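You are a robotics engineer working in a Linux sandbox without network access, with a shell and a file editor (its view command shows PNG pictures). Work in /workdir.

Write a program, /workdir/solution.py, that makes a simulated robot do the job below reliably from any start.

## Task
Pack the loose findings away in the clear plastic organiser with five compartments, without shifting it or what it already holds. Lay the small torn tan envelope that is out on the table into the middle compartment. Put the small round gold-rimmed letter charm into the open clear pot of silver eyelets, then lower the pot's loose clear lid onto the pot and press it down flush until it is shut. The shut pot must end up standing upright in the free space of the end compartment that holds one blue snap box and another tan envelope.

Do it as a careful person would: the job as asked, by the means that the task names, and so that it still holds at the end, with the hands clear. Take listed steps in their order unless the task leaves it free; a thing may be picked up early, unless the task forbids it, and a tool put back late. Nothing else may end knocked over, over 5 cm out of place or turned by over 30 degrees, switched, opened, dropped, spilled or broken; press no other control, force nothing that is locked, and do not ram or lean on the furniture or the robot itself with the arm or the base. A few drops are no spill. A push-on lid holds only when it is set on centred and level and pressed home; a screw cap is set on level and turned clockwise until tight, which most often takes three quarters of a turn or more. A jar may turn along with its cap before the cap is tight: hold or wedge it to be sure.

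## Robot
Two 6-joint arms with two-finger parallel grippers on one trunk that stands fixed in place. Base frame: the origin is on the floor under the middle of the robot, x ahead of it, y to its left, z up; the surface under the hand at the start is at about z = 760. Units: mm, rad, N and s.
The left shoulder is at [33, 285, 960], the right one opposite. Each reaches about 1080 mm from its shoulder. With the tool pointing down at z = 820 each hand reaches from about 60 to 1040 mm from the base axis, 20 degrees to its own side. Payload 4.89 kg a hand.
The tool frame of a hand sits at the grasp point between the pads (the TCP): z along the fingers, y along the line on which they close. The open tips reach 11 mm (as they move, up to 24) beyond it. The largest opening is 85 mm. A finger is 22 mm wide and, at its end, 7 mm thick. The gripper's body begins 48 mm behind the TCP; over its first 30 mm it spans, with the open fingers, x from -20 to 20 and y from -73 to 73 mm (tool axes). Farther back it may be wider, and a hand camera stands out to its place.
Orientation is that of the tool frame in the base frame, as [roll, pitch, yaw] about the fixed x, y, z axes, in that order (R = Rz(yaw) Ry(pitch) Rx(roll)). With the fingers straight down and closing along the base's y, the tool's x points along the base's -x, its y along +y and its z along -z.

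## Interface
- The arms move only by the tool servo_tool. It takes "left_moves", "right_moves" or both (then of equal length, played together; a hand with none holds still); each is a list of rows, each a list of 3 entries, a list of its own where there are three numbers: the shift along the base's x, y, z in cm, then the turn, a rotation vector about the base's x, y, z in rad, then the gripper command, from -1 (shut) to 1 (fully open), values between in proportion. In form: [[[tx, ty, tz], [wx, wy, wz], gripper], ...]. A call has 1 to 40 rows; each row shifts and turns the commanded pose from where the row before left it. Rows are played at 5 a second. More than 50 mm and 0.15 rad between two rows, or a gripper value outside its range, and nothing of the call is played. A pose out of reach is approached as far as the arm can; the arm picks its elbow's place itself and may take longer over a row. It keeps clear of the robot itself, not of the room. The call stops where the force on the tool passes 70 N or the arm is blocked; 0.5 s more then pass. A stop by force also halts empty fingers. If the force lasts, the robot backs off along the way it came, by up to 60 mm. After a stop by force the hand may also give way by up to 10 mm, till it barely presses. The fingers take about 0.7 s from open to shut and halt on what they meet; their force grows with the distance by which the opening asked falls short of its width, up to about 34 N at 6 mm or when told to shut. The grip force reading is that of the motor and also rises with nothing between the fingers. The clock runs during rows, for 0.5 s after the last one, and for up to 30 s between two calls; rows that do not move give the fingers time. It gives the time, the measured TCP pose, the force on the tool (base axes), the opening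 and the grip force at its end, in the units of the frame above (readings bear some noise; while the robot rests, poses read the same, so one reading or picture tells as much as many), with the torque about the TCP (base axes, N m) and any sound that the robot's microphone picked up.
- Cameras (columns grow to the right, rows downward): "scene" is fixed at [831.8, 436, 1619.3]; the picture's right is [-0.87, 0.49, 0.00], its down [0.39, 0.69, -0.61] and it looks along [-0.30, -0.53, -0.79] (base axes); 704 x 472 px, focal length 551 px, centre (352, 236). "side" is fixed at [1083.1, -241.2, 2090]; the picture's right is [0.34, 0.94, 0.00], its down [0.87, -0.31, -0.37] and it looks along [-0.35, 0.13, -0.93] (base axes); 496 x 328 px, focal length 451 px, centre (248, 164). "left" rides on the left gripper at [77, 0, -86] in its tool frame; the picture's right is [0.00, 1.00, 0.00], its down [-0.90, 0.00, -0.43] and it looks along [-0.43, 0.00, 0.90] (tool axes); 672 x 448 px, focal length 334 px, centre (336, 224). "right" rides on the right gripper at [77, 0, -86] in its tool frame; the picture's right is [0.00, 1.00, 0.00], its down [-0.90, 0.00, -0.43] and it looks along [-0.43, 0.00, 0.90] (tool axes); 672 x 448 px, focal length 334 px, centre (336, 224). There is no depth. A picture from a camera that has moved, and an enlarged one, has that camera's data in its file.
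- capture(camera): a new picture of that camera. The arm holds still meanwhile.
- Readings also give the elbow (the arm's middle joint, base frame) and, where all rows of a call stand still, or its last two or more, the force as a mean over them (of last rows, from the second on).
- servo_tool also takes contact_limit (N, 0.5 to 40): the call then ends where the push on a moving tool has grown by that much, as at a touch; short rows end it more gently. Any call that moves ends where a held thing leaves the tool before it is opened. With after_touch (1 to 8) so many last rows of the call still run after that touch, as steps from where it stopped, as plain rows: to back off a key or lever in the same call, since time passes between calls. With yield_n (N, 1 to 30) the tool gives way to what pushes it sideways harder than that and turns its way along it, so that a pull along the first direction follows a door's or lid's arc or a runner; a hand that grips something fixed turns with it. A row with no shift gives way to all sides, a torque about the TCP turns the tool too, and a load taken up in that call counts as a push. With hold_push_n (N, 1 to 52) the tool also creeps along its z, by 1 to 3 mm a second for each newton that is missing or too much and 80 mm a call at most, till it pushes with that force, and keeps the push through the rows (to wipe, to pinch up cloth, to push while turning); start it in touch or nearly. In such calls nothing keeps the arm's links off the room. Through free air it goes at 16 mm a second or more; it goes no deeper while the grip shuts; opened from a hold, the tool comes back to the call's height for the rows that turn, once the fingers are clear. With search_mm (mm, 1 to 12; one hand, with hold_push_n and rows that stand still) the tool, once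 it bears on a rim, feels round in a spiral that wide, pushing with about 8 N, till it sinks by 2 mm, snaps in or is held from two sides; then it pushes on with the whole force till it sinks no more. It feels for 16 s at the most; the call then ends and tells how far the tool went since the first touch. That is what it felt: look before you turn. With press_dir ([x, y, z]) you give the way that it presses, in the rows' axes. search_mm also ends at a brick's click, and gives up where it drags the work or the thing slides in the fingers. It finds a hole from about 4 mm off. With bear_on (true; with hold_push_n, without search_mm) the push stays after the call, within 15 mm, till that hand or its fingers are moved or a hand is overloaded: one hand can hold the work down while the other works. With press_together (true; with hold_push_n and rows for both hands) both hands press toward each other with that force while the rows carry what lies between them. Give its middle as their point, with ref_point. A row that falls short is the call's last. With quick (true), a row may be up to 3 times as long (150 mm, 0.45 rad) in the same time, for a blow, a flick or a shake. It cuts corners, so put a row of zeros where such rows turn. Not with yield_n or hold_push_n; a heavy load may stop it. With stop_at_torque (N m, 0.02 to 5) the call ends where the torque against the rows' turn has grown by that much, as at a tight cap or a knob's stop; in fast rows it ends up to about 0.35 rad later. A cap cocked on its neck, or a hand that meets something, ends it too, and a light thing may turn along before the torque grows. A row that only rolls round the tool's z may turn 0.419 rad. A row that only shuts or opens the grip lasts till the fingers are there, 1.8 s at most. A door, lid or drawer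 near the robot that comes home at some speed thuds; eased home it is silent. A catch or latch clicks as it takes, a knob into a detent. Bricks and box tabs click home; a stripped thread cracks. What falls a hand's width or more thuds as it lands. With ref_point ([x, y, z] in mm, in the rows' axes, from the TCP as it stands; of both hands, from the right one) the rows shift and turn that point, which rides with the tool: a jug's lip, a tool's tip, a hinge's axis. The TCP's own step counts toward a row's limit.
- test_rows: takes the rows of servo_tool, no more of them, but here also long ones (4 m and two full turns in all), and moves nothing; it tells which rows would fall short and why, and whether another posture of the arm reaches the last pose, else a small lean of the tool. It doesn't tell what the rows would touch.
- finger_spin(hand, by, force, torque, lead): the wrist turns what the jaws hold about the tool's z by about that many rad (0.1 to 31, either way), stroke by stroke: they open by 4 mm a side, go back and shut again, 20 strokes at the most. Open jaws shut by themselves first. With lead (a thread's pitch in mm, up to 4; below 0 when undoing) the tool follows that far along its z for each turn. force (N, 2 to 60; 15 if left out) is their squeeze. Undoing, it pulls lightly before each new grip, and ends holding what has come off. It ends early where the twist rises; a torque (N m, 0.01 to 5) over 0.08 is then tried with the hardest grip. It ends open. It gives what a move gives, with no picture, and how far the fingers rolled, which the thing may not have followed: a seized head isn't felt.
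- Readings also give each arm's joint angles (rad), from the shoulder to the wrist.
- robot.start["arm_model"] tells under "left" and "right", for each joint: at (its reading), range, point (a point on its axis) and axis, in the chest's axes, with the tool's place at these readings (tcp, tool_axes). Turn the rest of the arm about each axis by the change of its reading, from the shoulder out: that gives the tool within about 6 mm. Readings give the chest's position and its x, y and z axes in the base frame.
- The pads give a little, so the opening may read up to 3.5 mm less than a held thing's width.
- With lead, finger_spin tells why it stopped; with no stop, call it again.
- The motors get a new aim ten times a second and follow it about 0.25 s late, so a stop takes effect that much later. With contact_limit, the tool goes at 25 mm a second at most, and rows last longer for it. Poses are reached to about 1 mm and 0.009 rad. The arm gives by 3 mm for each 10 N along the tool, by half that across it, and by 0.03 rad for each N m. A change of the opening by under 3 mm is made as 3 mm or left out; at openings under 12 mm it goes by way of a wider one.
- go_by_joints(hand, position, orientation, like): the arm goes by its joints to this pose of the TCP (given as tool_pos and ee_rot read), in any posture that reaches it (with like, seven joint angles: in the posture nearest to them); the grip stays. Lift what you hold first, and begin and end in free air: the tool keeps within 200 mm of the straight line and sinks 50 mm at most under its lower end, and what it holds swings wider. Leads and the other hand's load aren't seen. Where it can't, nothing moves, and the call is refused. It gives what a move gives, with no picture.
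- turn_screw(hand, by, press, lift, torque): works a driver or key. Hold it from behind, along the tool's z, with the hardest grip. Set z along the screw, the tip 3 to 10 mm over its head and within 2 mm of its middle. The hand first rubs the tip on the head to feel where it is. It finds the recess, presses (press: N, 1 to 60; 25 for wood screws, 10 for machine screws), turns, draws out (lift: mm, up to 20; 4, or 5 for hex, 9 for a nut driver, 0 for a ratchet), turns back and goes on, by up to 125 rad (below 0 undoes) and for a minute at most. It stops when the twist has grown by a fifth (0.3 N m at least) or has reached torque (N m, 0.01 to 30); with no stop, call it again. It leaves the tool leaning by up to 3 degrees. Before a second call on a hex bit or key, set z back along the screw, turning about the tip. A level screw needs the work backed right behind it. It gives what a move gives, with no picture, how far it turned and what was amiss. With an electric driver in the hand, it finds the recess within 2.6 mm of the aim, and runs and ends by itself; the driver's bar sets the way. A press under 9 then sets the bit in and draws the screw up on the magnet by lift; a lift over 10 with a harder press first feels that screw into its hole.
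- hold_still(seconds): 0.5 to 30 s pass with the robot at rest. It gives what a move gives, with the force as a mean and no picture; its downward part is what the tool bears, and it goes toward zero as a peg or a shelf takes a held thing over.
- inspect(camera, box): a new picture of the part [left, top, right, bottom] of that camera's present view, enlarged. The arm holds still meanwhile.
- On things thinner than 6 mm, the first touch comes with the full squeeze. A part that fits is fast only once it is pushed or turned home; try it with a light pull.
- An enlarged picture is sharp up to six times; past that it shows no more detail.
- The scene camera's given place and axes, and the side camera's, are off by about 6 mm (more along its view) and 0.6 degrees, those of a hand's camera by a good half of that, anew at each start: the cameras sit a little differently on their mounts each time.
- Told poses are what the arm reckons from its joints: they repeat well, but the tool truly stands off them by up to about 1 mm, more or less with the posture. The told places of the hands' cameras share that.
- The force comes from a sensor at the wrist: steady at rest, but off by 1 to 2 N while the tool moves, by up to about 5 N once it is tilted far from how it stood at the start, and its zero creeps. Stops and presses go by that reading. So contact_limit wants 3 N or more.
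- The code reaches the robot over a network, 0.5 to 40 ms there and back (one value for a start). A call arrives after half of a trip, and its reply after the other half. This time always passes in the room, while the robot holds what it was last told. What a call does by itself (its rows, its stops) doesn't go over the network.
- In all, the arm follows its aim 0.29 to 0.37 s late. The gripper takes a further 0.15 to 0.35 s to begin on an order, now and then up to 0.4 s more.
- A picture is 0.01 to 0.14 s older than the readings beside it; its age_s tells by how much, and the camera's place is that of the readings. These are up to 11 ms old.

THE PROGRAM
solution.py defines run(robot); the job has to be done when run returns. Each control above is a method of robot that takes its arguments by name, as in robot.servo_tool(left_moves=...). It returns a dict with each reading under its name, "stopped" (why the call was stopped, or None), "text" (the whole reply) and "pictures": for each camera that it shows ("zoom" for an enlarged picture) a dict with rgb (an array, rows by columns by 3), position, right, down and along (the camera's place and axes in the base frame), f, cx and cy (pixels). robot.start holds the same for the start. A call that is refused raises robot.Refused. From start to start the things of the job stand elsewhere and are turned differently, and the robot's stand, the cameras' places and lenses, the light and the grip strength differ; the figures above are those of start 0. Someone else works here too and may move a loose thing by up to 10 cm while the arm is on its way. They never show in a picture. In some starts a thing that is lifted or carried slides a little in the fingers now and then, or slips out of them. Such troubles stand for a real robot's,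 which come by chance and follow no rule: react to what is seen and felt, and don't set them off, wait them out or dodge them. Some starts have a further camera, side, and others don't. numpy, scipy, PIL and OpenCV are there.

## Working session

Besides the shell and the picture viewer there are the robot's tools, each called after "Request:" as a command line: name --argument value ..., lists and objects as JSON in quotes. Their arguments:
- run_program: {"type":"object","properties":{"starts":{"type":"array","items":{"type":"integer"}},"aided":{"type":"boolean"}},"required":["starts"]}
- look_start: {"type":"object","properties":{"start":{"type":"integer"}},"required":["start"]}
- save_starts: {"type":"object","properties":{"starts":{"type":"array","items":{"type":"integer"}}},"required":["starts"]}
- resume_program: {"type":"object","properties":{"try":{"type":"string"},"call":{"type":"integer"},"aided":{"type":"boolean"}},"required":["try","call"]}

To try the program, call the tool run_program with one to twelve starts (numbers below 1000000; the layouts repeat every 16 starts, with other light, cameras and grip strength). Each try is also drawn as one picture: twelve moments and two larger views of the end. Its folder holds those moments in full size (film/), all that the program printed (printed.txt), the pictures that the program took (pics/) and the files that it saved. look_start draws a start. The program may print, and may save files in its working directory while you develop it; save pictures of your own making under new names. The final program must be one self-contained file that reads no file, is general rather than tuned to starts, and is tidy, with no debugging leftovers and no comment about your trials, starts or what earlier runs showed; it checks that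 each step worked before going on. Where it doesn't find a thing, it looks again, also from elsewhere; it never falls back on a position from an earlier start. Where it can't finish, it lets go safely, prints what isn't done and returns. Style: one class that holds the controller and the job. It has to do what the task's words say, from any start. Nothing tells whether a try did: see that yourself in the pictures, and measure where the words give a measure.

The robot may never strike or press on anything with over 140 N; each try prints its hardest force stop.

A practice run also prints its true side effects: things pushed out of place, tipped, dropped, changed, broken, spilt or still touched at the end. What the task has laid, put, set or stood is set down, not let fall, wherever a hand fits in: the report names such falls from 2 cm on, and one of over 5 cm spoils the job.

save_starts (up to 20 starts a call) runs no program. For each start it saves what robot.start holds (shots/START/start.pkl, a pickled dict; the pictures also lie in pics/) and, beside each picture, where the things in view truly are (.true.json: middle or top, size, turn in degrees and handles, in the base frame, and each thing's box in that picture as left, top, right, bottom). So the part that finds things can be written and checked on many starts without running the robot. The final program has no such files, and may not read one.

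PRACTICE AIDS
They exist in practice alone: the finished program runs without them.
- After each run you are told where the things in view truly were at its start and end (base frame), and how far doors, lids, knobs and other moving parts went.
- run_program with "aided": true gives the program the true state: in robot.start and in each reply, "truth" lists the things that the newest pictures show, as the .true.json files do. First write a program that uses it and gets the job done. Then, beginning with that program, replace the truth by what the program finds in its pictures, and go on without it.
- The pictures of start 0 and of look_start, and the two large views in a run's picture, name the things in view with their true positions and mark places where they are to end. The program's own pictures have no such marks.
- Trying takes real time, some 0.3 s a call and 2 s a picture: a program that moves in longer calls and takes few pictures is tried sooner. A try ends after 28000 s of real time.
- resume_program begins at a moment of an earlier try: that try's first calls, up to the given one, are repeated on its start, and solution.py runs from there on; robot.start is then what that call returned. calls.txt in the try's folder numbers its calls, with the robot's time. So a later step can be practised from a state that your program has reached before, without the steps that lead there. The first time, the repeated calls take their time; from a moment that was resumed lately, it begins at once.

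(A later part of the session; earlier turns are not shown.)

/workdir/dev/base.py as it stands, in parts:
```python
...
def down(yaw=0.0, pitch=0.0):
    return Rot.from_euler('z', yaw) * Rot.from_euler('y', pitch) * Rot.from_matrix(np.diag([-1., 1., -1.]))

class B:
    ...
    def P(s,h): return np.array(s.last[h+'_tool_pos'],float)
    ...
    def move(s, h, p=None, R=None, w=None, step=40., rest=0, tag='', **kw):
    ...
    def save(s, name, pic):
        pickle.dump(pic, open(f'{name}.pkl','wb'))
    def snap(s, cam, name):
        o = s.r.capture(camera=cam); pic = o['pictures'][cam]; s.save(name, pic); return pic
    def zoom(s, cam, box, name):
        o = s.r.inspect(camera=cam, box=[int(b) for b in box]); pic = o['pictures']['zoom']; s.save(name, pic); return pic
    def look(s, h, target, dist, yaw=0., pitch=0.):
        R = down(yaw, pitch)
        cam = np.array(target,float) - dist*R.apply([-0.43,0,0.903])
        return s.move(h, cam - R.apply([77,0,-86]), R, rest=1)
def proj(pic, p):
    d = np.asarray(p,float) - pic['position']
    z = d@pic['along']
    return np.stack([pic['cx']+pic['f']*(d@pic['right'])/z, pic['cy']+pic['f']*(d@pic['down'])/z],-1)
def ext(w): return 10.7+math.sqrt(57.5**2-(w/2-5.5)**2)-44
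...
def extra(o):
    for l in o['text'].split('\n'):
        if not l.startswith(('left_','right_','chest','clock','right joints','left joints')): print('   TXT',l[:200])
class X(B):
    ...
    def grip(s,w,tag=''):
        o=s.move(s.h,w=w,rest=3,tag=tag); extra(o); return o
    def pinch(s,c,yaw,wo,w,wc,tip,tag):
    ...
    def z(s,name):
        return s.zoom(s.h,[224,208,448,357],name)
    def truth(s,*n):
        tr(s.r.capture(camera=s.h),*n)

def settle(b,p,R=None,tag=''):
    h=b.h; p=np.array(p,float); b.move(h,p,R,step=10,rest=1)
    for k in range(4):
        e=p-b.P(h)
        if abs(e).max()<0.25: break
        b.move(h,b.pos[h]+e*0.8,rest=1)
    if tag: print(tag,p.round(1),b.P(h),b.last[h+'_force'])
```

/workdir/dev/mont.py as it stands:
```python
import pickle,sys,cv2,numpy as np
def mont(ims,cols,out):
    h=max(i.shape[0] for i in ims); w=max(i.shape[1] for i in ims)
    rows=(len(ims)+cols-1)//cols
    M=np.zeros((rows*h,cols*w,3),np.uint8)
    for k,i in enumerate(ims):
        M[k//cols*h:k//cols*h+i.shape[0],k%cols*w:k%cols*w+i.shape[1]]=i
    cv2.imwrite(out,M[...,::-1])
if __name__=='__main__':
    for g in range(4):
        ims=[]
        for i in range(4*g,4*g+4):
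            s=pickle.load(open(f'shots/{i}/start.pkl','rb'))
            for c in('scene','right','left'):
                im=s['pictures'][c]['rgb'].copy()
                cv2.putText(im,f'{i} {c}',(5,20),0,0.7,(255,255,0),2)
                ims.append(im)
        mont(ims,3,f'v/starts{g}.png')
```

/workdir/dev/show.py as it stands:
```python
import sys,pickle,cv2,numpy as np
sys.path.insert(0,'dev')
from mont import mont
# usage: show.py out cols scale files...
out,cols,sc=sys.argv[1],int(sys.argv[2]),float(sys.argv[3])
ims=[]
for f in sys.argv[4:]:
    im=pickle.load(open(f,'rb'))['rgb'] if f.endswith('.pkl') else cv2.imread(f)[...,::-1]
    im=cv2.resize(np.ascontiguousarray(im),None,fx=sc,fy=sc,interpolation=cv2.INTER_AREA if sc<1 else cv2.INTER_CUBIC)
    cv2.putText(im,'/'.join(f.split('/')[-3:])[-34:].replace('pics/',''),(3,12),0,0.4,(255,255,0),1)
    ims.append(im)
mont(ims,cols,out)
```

Request:
resume_program --try "006_start4" --call 62 --aided true

```text
start 4: the program ran to its end; ended at 123 s after 28 calls; force stops 0; side effects: none; picture: runs/009_start4/film.png
truly, at the start (base frame, mm): torn envelope middle [543.0, 198.0, 765.0], turned -150.0 degrees; organiser third bay top [748.0, 99.0, 762.0], turned -90.0 degrees; letter charm middle [610.0, -116.0, 761.0], turned 41.0 degrees; eyelet pot middle [535.0, -336.0, 773.0], turned 47.0 degrees; organiser fifth bay top [748.0, -9.0, 762.0], turned -90.0 degrees; black eyelet middle [734.0, -434.0, 770.0], turned -90.0 degrees; eyelet dish middle [750.0, -430.0, 772.0], turned -90.0 degrees; gem jar lid middle [679.0, 153.0, 782.0], turned -90.0 degrees; setting mat middle [730.0, -235.0, 761.0], turned -88.0 degrees; purple gem jar middle [692.0, 153.0, 782.0], turned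 -90.0 degrees; eyelet pot lid middle [553.0, 20.0, 762.0], turned -90.0 degrees; sorting dish middle [885.0, -430.0, 772.0], turned -90.0 degrees; topaz gem jar middle [712.0, 153.0, 782.0], turned -90.0 degrees; navy button middle [687.0, 211.0, 774.0], turned -70.0 degrees; brass button middle [686.0, 225.0, 774.0], turned -70.0 degrees; amber gem jar middle [732.0, 153.0, 782.0], turned -90.0 degrees
truly, at the end (base frame, mm): torn envelope middle [543.0, 198.0, 765.0], turned -150.0 degrees; organiser third bay top [748.0, 99.0, 762.0], turned -90.0 degrees; letter charm middle [697.0, -12.0, 777.0], turned 46.0 degrees; eyelet pot middle [697.0, -9.0, 775.0], turned 43.0 degrees; organiser fifth bay top [748.0, -9.0, 762.0], turned -90.0 degrees; eyelet pot lid middle [699.0, -9.0, 788.0], turned -93.0 degrees; pewter flower snap box middle [757.0, -12.0, 773.0], turned -90.0 degrees; gold star snap box middle [706.0, 45.0, 773.0], turned -91.0 degrees; bronze flower snap box middle [783.0, 45.0, 773.0], turned -90.0 degrees; moonstone envelope middle [800.0, -10.0, 777.0], turned -91.0 degrees; black star snap box middle [812.0, 45.0, 790.0], turned -90.0 degrees; bead organiser middle [750.0, 100.0, 787.0], turned -90.0 degrees; ribbon slide middle [706.0, 98.0, 763.0], turned -90.0 degrees; beaded wire middle [774.0, 99.0, 765.0], turned -91.0 degrees; yellow eyelet setter middle [865.0, 62.0, 840.0], turned -90.0 degrees; purple gem jar middle [692.0, 153.0, 782.0], turned -90.0 degrees
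truly, parts that move: bead scale tare button slides from 0 (shut) to 2 (open) mm: -0 at the start, -0 to -0 on the way, -0 at the end
##x [531.7, -339.6, 803.8] F [0.0, 0.1, 0.5] w 53.7 17.9 
##y [529.5, -340.4, 804.9] F [0.1, 0.1, 0.5] w 47.9 17.6 
## off -0.6499999999999773 over 5.2426303552648506
## hover
##d [696.0, -10.4, 838.2] F [-0.1, -0.1, 0.2] w 47.9 17.0 
##above [696.   -9.7 834.7] [696.1 -10.2 834.3] [-0.5, -0.2, 0.0]
##open [695.9, -9.6, 835.0] F [0.0, -0.1, 0.0] w 54.1 0.1 
   TRUE letter charm [697.0, -12.0, 777.0] 46.0 10 [773.0, 780.0]
   TRUE eyelet pot [697.0, -9.0, 775.0] 43.0 0 [762.0, 789.0]
   TRUE organiser fifth bay [748.0, -9.0, 762.0] -90.0 None None
   TRUE eyelet pot lid [699.0, -9.0, 788.0] -93.0 0 [786.0, 791.0]
   TRUE pewter flower snap box [757.0, -12.0, 773.0] -90.0 0 [762.0, 783.0]
```

```bash
cd /workdir; R=$(ls -d runs/* | tail -1); python3 dev/show.py v/a.png 4 0.7 $R/{above,down,rel,end}.pkl; cat $R/calls.txt | tail -18 | tr '\n' ';'
```

```text
73 107.8 s servo_tool;74 108.8 s servo_tool;75 109.8 s servo_tool;76 110.9 s servo_tool;77 111.9 s servo_tool;78 114.5 s servo_tool;79 114.6 s inspect;80 115.6 s servo_tool;81 116.7 s servo_tool;82 117.7 s servo_tool;83 118.8 s servo_tool;84 119.8 s servo_tool;85 119.8 s inspect;86 121.7 s servo_tool;87 121.7 s inspect;88 123.0 s servo_tool;89 123.0 s capture;90 123.0 s inspect;
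```

View /workdir/v/a.png

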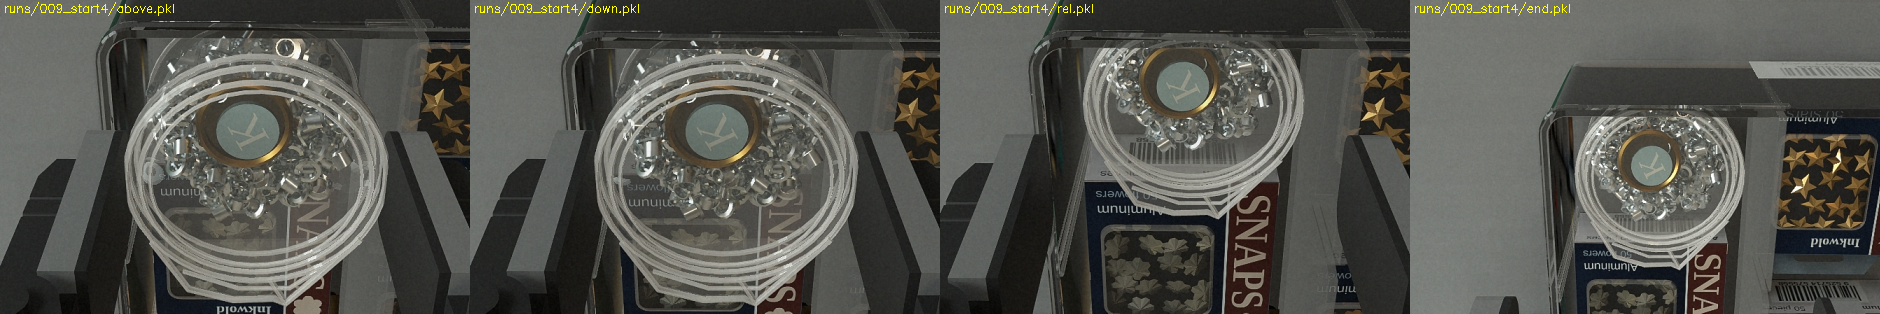

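```bash
cd /workdir; cat > dev/x6.py <<'E'
def run(robot):
    b = X(robot); h='right'
    b.move('left', [400, 480, 1100])
    O=np.array([748,-9.])
    b.move(h,[*(O+[-52,0]),850],down(0),w=0)
    def poke(name,dx,dy,top):
        p=O+[dx,dy]; settle(b,[*p,top+2.5+ext(0)]); P=b.P(h)
        o=b.move(h,b.pos[h]-[0,0,5.5],step=0.6,contact_limit=3,rest=1)
        Q=b.P(h); print('##',name,(P[:2]-O).round(1),(Q[:2]-O).round(1),round(Q[2]-ext(0),1),o['right_force'],bool(o['stopped']))
        b.move(h,[*b.pos[h][:2],top+3+ext(0)]); return bool(o['stopped'])
    for e in np.arange(-73.5,-79,-0.7):
        if poke('front edge %.1f'%e,e+11,0,812.4): break
    b.move(h,[*(O+[-52,0]),840],down(1.571))
    for e in np.arange(-25.5,-31,-0.7):
        if poke('outer edge %.1f'%e,-45,e+11,812.4): break
    for e in np.arange(25,31,0.7):
        if poke('div edge %.1f'%e,-45,e-11,812.4): break
    b.move(h,[*(O+[-48,0]),840],down(0)); b.move(h,[*(O+[-48,0]),812])
    for e in np.arange(-31,-26,0.7):
        if poke('box edge %.1f'%e,e-11,0,783.4): break
    b.move(h,[*(O+[-48,0]),850]); b.truth('pewter','fifth')
    b.move(h,[*(O+[-60,0]),850]); b.move(h,[*(O+[-60,0]),800+ext(0)],step=10,rest=1)
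    for k in range(12):
        o=b.move(h,b.pos[h]-[0.7,0,0],rest=2); o2=robot.capture(camera=h)
        print('## push',round(b.P(h)[0]-11-O[0],1),o['right_force'],[ (t['top'],t['yaw']) for t in o2['truth'] if 'fifth' in t['name']]); extra(o)
E
cat dev/base.py dev/x6.py > solution.py
```

```text
(no output)
```

Request:
run_program --starts '[4]' --aided true

```text
start 4: the program ran to its end; ended at 222 s after 184 calls; force stops 0; side effects: organiser lid was changed; picture: runs/010_start4/film.png
truly, at the start (base frame, mm): torn envelope middle [543.0, 198.0, 765.0], turned -150.0 degrees; organiser third bay top [748.0, 99.0, 762.0], turned -90.0 degrees; letter charm middle [610.0, -116.0, 761.0], turned 41.0 degrees; eyelet pot middle [535.0, -336.0, 773.0], turned 47.0 degrees; organiser fifth bay top [748.0, -9.0, 762.0], turned -90.0 degrees; black eyelet middle [734.0, -434.0, 770.0], turned -90.0 degrees; eyelet dish middle [750.0, -430.0, 772.0], turned -90.0 degrees; gem jar lid middle [679.0, 153.0, 782.0], turned -90.0 degrees; setting mat middle [730.0, -235.0, 761.0], turned -88.0 degrees; purple gem jar middle [692.0, 153.0, 782.0], turned -90.0 degrees; eyelet pot lid middle [553.0, 20.0, 762.0], turned -90.0 degrees; sorting dish middle [885.0, -430.0, 772.0], turned -90.0 degrees; topaz gem jar middle [712.0, 153.0, 782.0], turned -90.0 degrees; navy button middle [687.0, 211.0, 774.0], turned -70.0 degrees; brass button middle [686.0, 225.0, 774.0], turned -70.0 degrees; amber gem jar middle [732.0, 153.0, 782.0], turned -90.0 degrees
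truly, at the end (base frame, mm): torn envelope middle [543.0, 198.0, 765.0], turned -150.0 degrees; organiser third bay top [730.0, 102.0, 762.0], turned -94.0 degrees; letter charm middle [610.0, -116.0, 761.0], turned 41.0 degrees; eyelet pot middle [535.0, -336.0, 773.0], turned 47.0 degrees; organiser fifth bay top [723.0, -6.0, 762.0], turned -94.0 degrees; pewter flower snap box middle [729.0, -10.0, 773.0], turned -94.0 degrees; gold star snap box middle [685.0, 50.0, 773.0], turned -94.0 degrees; bronze flower snap box middle [762.0, 46.0, 773.0], turned -93.0 degrees; moonstone envelope middle [774.0, -10.0, 777.0], turned -94.0 degrees; black star snap box middle [791.0, 44.0, 790.0], turned -94.0 degrees; ribbon slide middle [688.0, 104.0, 763.0], turned -94.0 degrees; bead organiser middle [733.0, 103.0, 787.0], turned -94.0 degrees; eyelet pot lid middle [553.0, 20.0, 762.0], turned -90.0 degrees; red bead middle [694.0, 129.0, 763.0], turned -94.0 degrees; beaded wire middle [756.0, 100.0, 765.0], turned -94.0 degrees; tan peg charm middle [773.0, 122.0, 763.0], turned -175.0 degrees
truly, parts that move: bead scale tare button slides from 0 (shut) to 2 (open) mm: -0 at the start, -0 to -0 on the way, -0 at the end
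, -0.1, 0.4] False
## front edge -74.2 [-62.5   0.2] [-62.6   0.3] 809.6 [-0.1, -0.4, 0.3] False
## front edge -74.9 [-64.4  -0.7] [-64.1  -0.6] 809.1 [-0.3, -0.1, 0.4] False
## front edge -75.6 [-64.8   0.2] [-64.6   0.4] 808.9 [0.2, -0.2, 0.6] False
## front edge -76.3 [-65.5  -0.2] [-65.6  -0.4] 808.9 [0.1, 0.0, 0.4] False
## front edge -77.0 [-66.8   0.2] [-67.    0.2] 812.5 [-0.1, 0.2, 0.5] True
## outer edge -25.5 [-45.4 -13.8] [-46.2 -14.3] 808.7 [0.2, 0.0, 0.6] False
## outer edge -26.2 [-44.9 -15.7] [-44.3 -15.6] 808.7 [-0.5, 0.0, 0.4] False
## outer edge -26.9 [-45.  -16.1] [-45.6 -15.8] 808.6 [-0.4, 0.7, 0.2] False
## outer edge -27.6 [-44.8 -16.8] [-44.9 -16.8] 809.1 [-0.1, -0.1, 0.0] False
## outer edge -28.3 [-45.  -16.8] [-45.2 -17. ] 809.1 [-0.1, -0.1, 0.7] False
## outer edge -29.0 [-44.5 -17.8] [-44.7 -17.8] 812.4 [-0.4, 0.2, 0.7] True
## div edge 25.0 [-45.2  14.3] [-44.8  13.7] 809.2 [0.0, 0.4, 0.2] False
## div edge 25.7 [-45.3  14.9] [-45.9  14.7] 809.4 [-0.2, -0.1, 0.2] False
## div edge 26.4 [-45.1  15.3] [-45.2  15.2] 809.3 [0.1, -0.2, 0.1] False
## div edge 27.1 [-46.   16.2] [-46.   16.4] 809.3 [-0.1, 0.1, 0.5] False
## div edge 27.8 [-45.2  16.7] [-44.5  17.3] 812.3 [0.0, 0.2, 1.4] True
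## box edge -31.0 [-42.   -0.1] [-42.1   0. ] 779.5 [-0.3, 0.1, 0.2] False
## box edge -30.3 [-41.6   0.1] [-41.1   0.7] 779.6 [0.0, 0.3, 0.6] False
## box edge -29.6 [-41.    0.6] [-41.2   0.5] 779.8 [0.1, 0.4, 0.5] False
## box edge -28.9 [-40.4  -0.3] [-40.6  -0.4] 779.9 [0.0, -0.1, 0.3] False
## box edge -28.2 [-39.   -0.7] [-39.   -0.6] 783.2 [-0.3, 0.0, 1.0] True
   TRUE organiser fifth bay [748.0, -9.0, 762.0] -90.0 None None
   TRUE pewter flower snap box [755.0, -12.0, 773.0] -90.0 0 [762.0, 783.0]
## push -71.2 [-0.3, 0.0, 0.5] [([748.0, -9.0, 762.0], -90.0)]
## push -71.9 [0.0, 0.5, 0.3] [([748.0, -9.0, 762.0], -90.0)]
## push -72.4 [0.1, 0.1, 0.3] [([748.0, -9.0, 762.0], -90.0)]
## push -73.4 [0.3, 0.0, 0.2] [([748.0, -9.0, 762.0], -90.0)]
## push -74.9 [0.3, 0.1, 0.3] [([748.0, -9.0, 762.0], -90.0)]
## push -74.9 [0.2, 0.2, 0.1] [([748.0, -9.0, 762.0], -90.0)]
## push -75.7 [-0.1, -0.2, 0.2] [([748.0, -9.0, 762.0], -90.0)]
## push -76.0 [-0.2, -0.3, 0.2] [([748.0, -9.0, 762.0], -90.0)]
## push -76.9 [-0.3, -0.1, 0.2] [([747.0, -9.0, 762.0], -90.0)]
## push -78.2 [0.0, -0.1, 0.3] [([723.0, -6.0, 762.0], -94.0)]
## push -78.1 [0.1, -0.3, 0.1] [([723.0, -6.0, 762.0], -94.0)]
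## push -79.4 [0.2, 0.2, 0.4] [([723.0, -6.0, 762.0], -94.0)]
```

```bash
cd /workdir; cat > dev/x7.py <<'E'
def run(robot):
    b = X(robot); h='right'
    for yaw,w in((1.571,34),(0,34)):
        b.move(h,[420,-300,900],down(yaw),w=w); out=[]
        x=430
        for D in (4,8,14,22,30,36,40,44,48,52,58,66):
            b.move(h,[x,-300,760-D+ext(w)],step=25,rest=1)
            o=b.move(h,[520,-300,760-D+ext(w)],step=3,contact_limit=3)
            P=b.P(h); out.append((round(760-P[2]+ext(w),1),round(P[0],1))); x=P[0]-16
            b.move(h,[x,-300,P[2]])
        print('## profile',yaw,w,[(float(a),float(c)) for a,c in out]); b.move(h,[x,-300,900])
    b.h=h='left'
    c=np.array([640,207.]); a=np.radians(-179)
    body=np.array([np.sin(a),-np.cos(a)])
    b.look(h,[*c,765],170,0,0.44); b.zoom(h,[252,168,420,280],'env')
    b.pinch(c,0,60,47,43,None,'long'); b.z('e1'); b.move(h,b.pos[h]+[0,0,15],rest=1,tag='##lift'); b.z('e2'); b.truth('torn'); b.move(h,b.pos[h]-[0,0,15],rest=1); b.grip(60); b.move(h,[*c,850]); b.truth('torn')
    b.pinch(c+9*body,1.571,46,28,24,None,'across'); b.z('e3'); b.move(h,b.pos[h]+[0,0,15],rest=1,tag='##lift'); b.z('e4'); b.truth('torn'); b.move(h,b.pos[h]-[0,0,15],rest=1); b.grip(46); b.move(h,[*c,850]); b.truth('torn')
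    b.look(h,[*c,765],170,0,-0.9); b.zoom(h,[252,168,420,280],'envs')
    b.move(h,[700,100,950],down(0)); b.look(h,[848-10,49,765],230,0,0); b.zoom(h,[168,112,504,336],'bay3')
E
cat dev/base.py dev/x7.py > solution.py
```

```text
(no output)
```

Request:
run_program --starts '[0]' --aided true

```text
start 0: the program ran to its end; ended at 147 s after 109 calls; force stops 0; side effects: none; picture: runs/011_start0/film.png
truly, at the start (base frame, mm): torn envelope middle [640.0, 207.0, 765.0], turned -179.0 degrees; organiser third bay top [848.0, 49.0, 762.0], turned -90.0 degrees; letter charm middle [665.0, -416.0, 761.0], turned 137.0 degrees; eyelet pot middle [651.0, -109.0, 773.0], turned 40.0 degrees; organiser fifth bay top [848.0, -59.0, 762.0], turned -90.0 degrees; setting mat middle [830.0, -285.0, 761.0], turned -89.0 degrees; gem jar lid middle [779.0, 103.0, 782.0], turned -90.0 degrees; brass button middle [786.0, 175.0, 774.0], turned -70.0 degrees; navy button middle [787.0, 161.0, 774.0], turned -70.0 degrees; eyelet pot lid middle [653.0, -30.0, 762.0], turned -90.0 degrees; purple gem jar middle [792.0, 103.0, 782.0], turned -90.0 degrees
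truly, at the end (base frame, mm): torn envelope middle [636.0, 205.0, 765.0], turned 178.0 degrees; organiser third bay top [848.0, 49.0, 762.0], turned -90.0 degrees; letter charm middle [665.0, -416.0, 761.0], turned 137.0 degrees; eyelet pot middle [651.0, -109.0, 773.0], turned 40.0 degrees; organiser fifth bay top [848.0, -59.0, 762.0], turned -90.0 degrees; bead organiser middle [851.0, 50.0, 787.0], turned -90.0 degrees; topaz gem jar middle [812.0, 103.0, 782.0], turned -90.0 degrees; purple gem jar middle [792.0, 103.0, 782.0], turned -90.0 degrees; amber gem jar middle [832.0, 103.0, 782.0], turned -90.0 degrees; gem jar lid middle [779.0, 103.0, 782.0], turned -90.0 degrees; ribbon slide middle [807.0, 48.0, 763.0], turned -90.0 degrees; mauve gem jar middle [852.0, 103.0, 782.0], turned -90.0 degrees; red bead middle [811.0, 74.0, 763.0], turned -90.0 degrees; gold star snap box middle [807.0, -5.0, 773.0], turned -91.0 degrees; large clear cabochon middle [849.0, 51.0, 763.0], turned -90.0 degrees; rose gem jar middle [872.0, 102.0, 782.0], turned -90.0 degrees
## profile 1.571 34 [(4.3, 456.3), (7.7, 450.7), (14.3, 449.5), (22.5, 449.5), (29.6, 449.1), (36.0, 448.5), (39.8, 445.4), (43.8, 437.4), (47.7, 432.0), (52.0, 430.1), (58.1, 427.9), (66.2, 424.5)]
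## profile 0 34 [(4.3, 468.6), (8.3, 468.7), (14.5, 468.7), (21.6, 468.6), (29.7, 468.7), (36.0, 468.6), (40.5, 467.1), (43.8, 465.9), (47.6, 465.3), (52.0, 464.5), (58.3, 463.8), (66.0, 463.1)]
##touch [640.4, 207.2, 778.8] F [1.1, 0.3, 1.5] w 60.5 0.1 stopped in row 8 (left hand): the force on the tool changed by as much
##long [640.5, 206.8, 781.6] F [1.2, 1.2, 3.7] w 45.9 11.5 
##lift [640.2, 206.9, 795.9] F [0.7, 0.9, 0.3] w 45.9 11.9 
   TRUE torn envelope [639.0, 207.0, 779.0] -179.0 0 [774.0, 784.0]
   TRUE torn envelope [640.0, 207.0, 765.0] -179.0 0 [760.0, 769.0]
##touch [640.0, 215.2, 781.4] F [0.4, 0.3, 1.5] w 45.9 0.2 stopped in row 8 (left hand): the force on the tool changed by as much
##across [640.0, 215.1, 783.6] F [0.7, 0.6, 0.6] w 28.9 19.2 
##lift [639.7, 215.2, 798.4] F [0.8, -0.1, 0.1] w 28.9 18.9 
   TRUE torn envelope [637.0, 204.0, 781.0] 178.0 4 [775.0, 787.0]
   TRUE torn envelope [636.0, 205.0, 765.0] 178.0 0 [760.0, 769.0]
```

```bash
cd /workdir; R=$(ls -d runs/* | tail -1); python3 dev/show.py v/a.png 4 0.7 $R/{env,envs,e1,e2,e3,e4,bay3}.pkl
```

```text
(no output)
```

View /workdir/v/a.png

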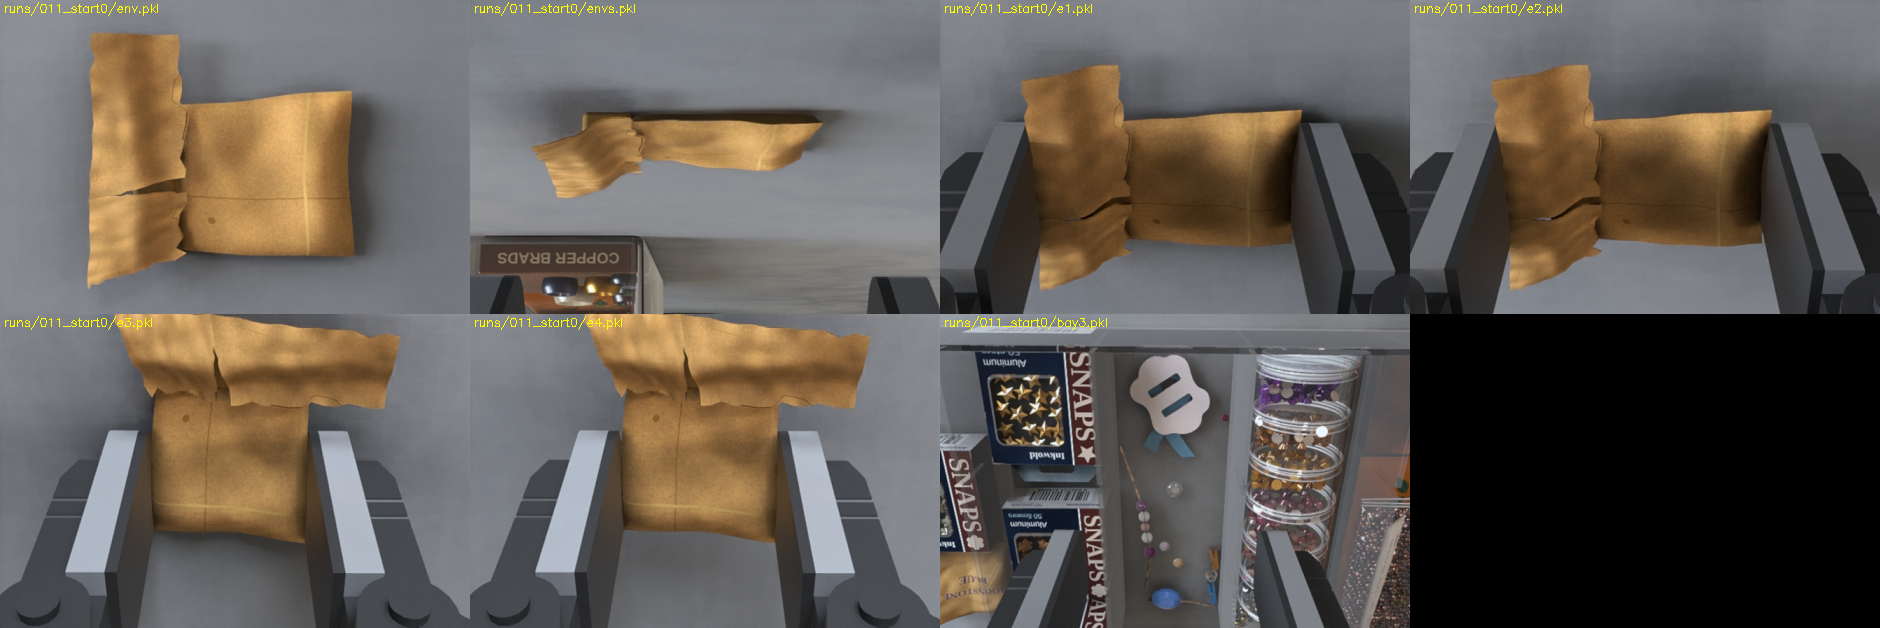

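```bash
cd /workdir
cat > dev/x8.py <<'E'
def run(robot):
    b = X(robot); import json
    T = {t['name']: t for t in robot.start['truth']}
    b.move('left',[470,220,1120],down(0)); b.move('right',[470,-220,1120],down(0),rest=1)
    for h in('left','right'):
        o=robot.capture(camera=h); b.save('sv_'+h,o['pictures'][h]); T.update({t['name']: t for t in o['truth']})
        b.zoom(h,[0,0,384,256],f'sv_{h}_a'); b.zoom(h,[288,0,672,256],f'sv_{h}_b'); b.zoom(h,[168,160,504,384],f'sv_{h}_c')
    O=np.array(T['organiser fifth bay']['top'][:2]); 
    T.setdefault('eyelet pot lid',{'centre':[*(O+[-195,29]),762],'yaw':-90})
    json.dump(T,open('T.json','w'))
    def look(h,p,yaw,height,ahead,half,name):
        R=down(yaw); cam=np.array(p,float)+[0,0,height]+R.apply([ahead,0,0])
        b.move(h,cam-R.apply([77,0,-86]),R,rest=1)
        pic=b.snap(h,name+'_f') if half is None else None
        if half is None: return
        P=b.P(h);R=b.R(h); pic=dict(position=P+R.apply([77,0,-86]),right=R.apply([0,1,0]),down=R.apply([-.903,0,-.43]),along=R.apply([-.43,0,.903]),f=333.9,cx=336,cy=224)
        u,v=proj(pic,p); s=half*334/height; v=max(v,s)
        b.zoom(h,[u-1.5*s,v-s,u+1.5*s,v+s],name)
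    b.move('left',[400,480,1100])
    h='right'
    b.move(h,[O[0]-90,O[1],1050],down(0),rest=1); b.zoom(h,[134,60,538,330],'org')
    look(h,[*(O+[-30,0]),783],0,190,40,70,'bay5')
    C=[*(O+[-45,10]),900]
    for k,(dp,yaw) in enumerate((((0,0,0),0),((0,0,0),1.3),((0,0,0),-1.3),((-60,0,0),0),((0,-60,50),0))):
        b.move(h,np.add(C,dp),down(yaw),rest=1); b.zoom(h,[168,90,504,314],f'cal{k}')
    b.move(h,[*(O+[-52,0]),850],down(0),w=48,rest=2); b.zoom(h,[224,170,448,320],'rel5')
    b.move(h,[*(O+[-150,-100]),880],w=30,rest=2); b.zoom(h,[252,240,420,352],'fing'); b.move(h,w=85)
    for n in('eyelet pot','eyelet pot lid','letter charm'):
        look(h,T[n]['centre'],0,200,40,70,n.split()[-1])
    b.move(h,[400,-480,1100])
    h='left'; look(h,T['torn envelope']['centre'],0,200,40,70,'envelope')
    b.move(h,b.pos[h]*[1,1,0]+[0,0,920])
    b.move(h,[*(O+[-14,108]),900],down(-1.571),rest=1); b.zoom(h,[168,90,504,314],'bay3a')
    b.move(h,[*(O+[-14,108-50]),880],rest=1); b.zoom(h,[168,0,504,224],'bay3b')
E
cat dev/base.py dev/x8.py > solution.py
```

```text
(no output)
```

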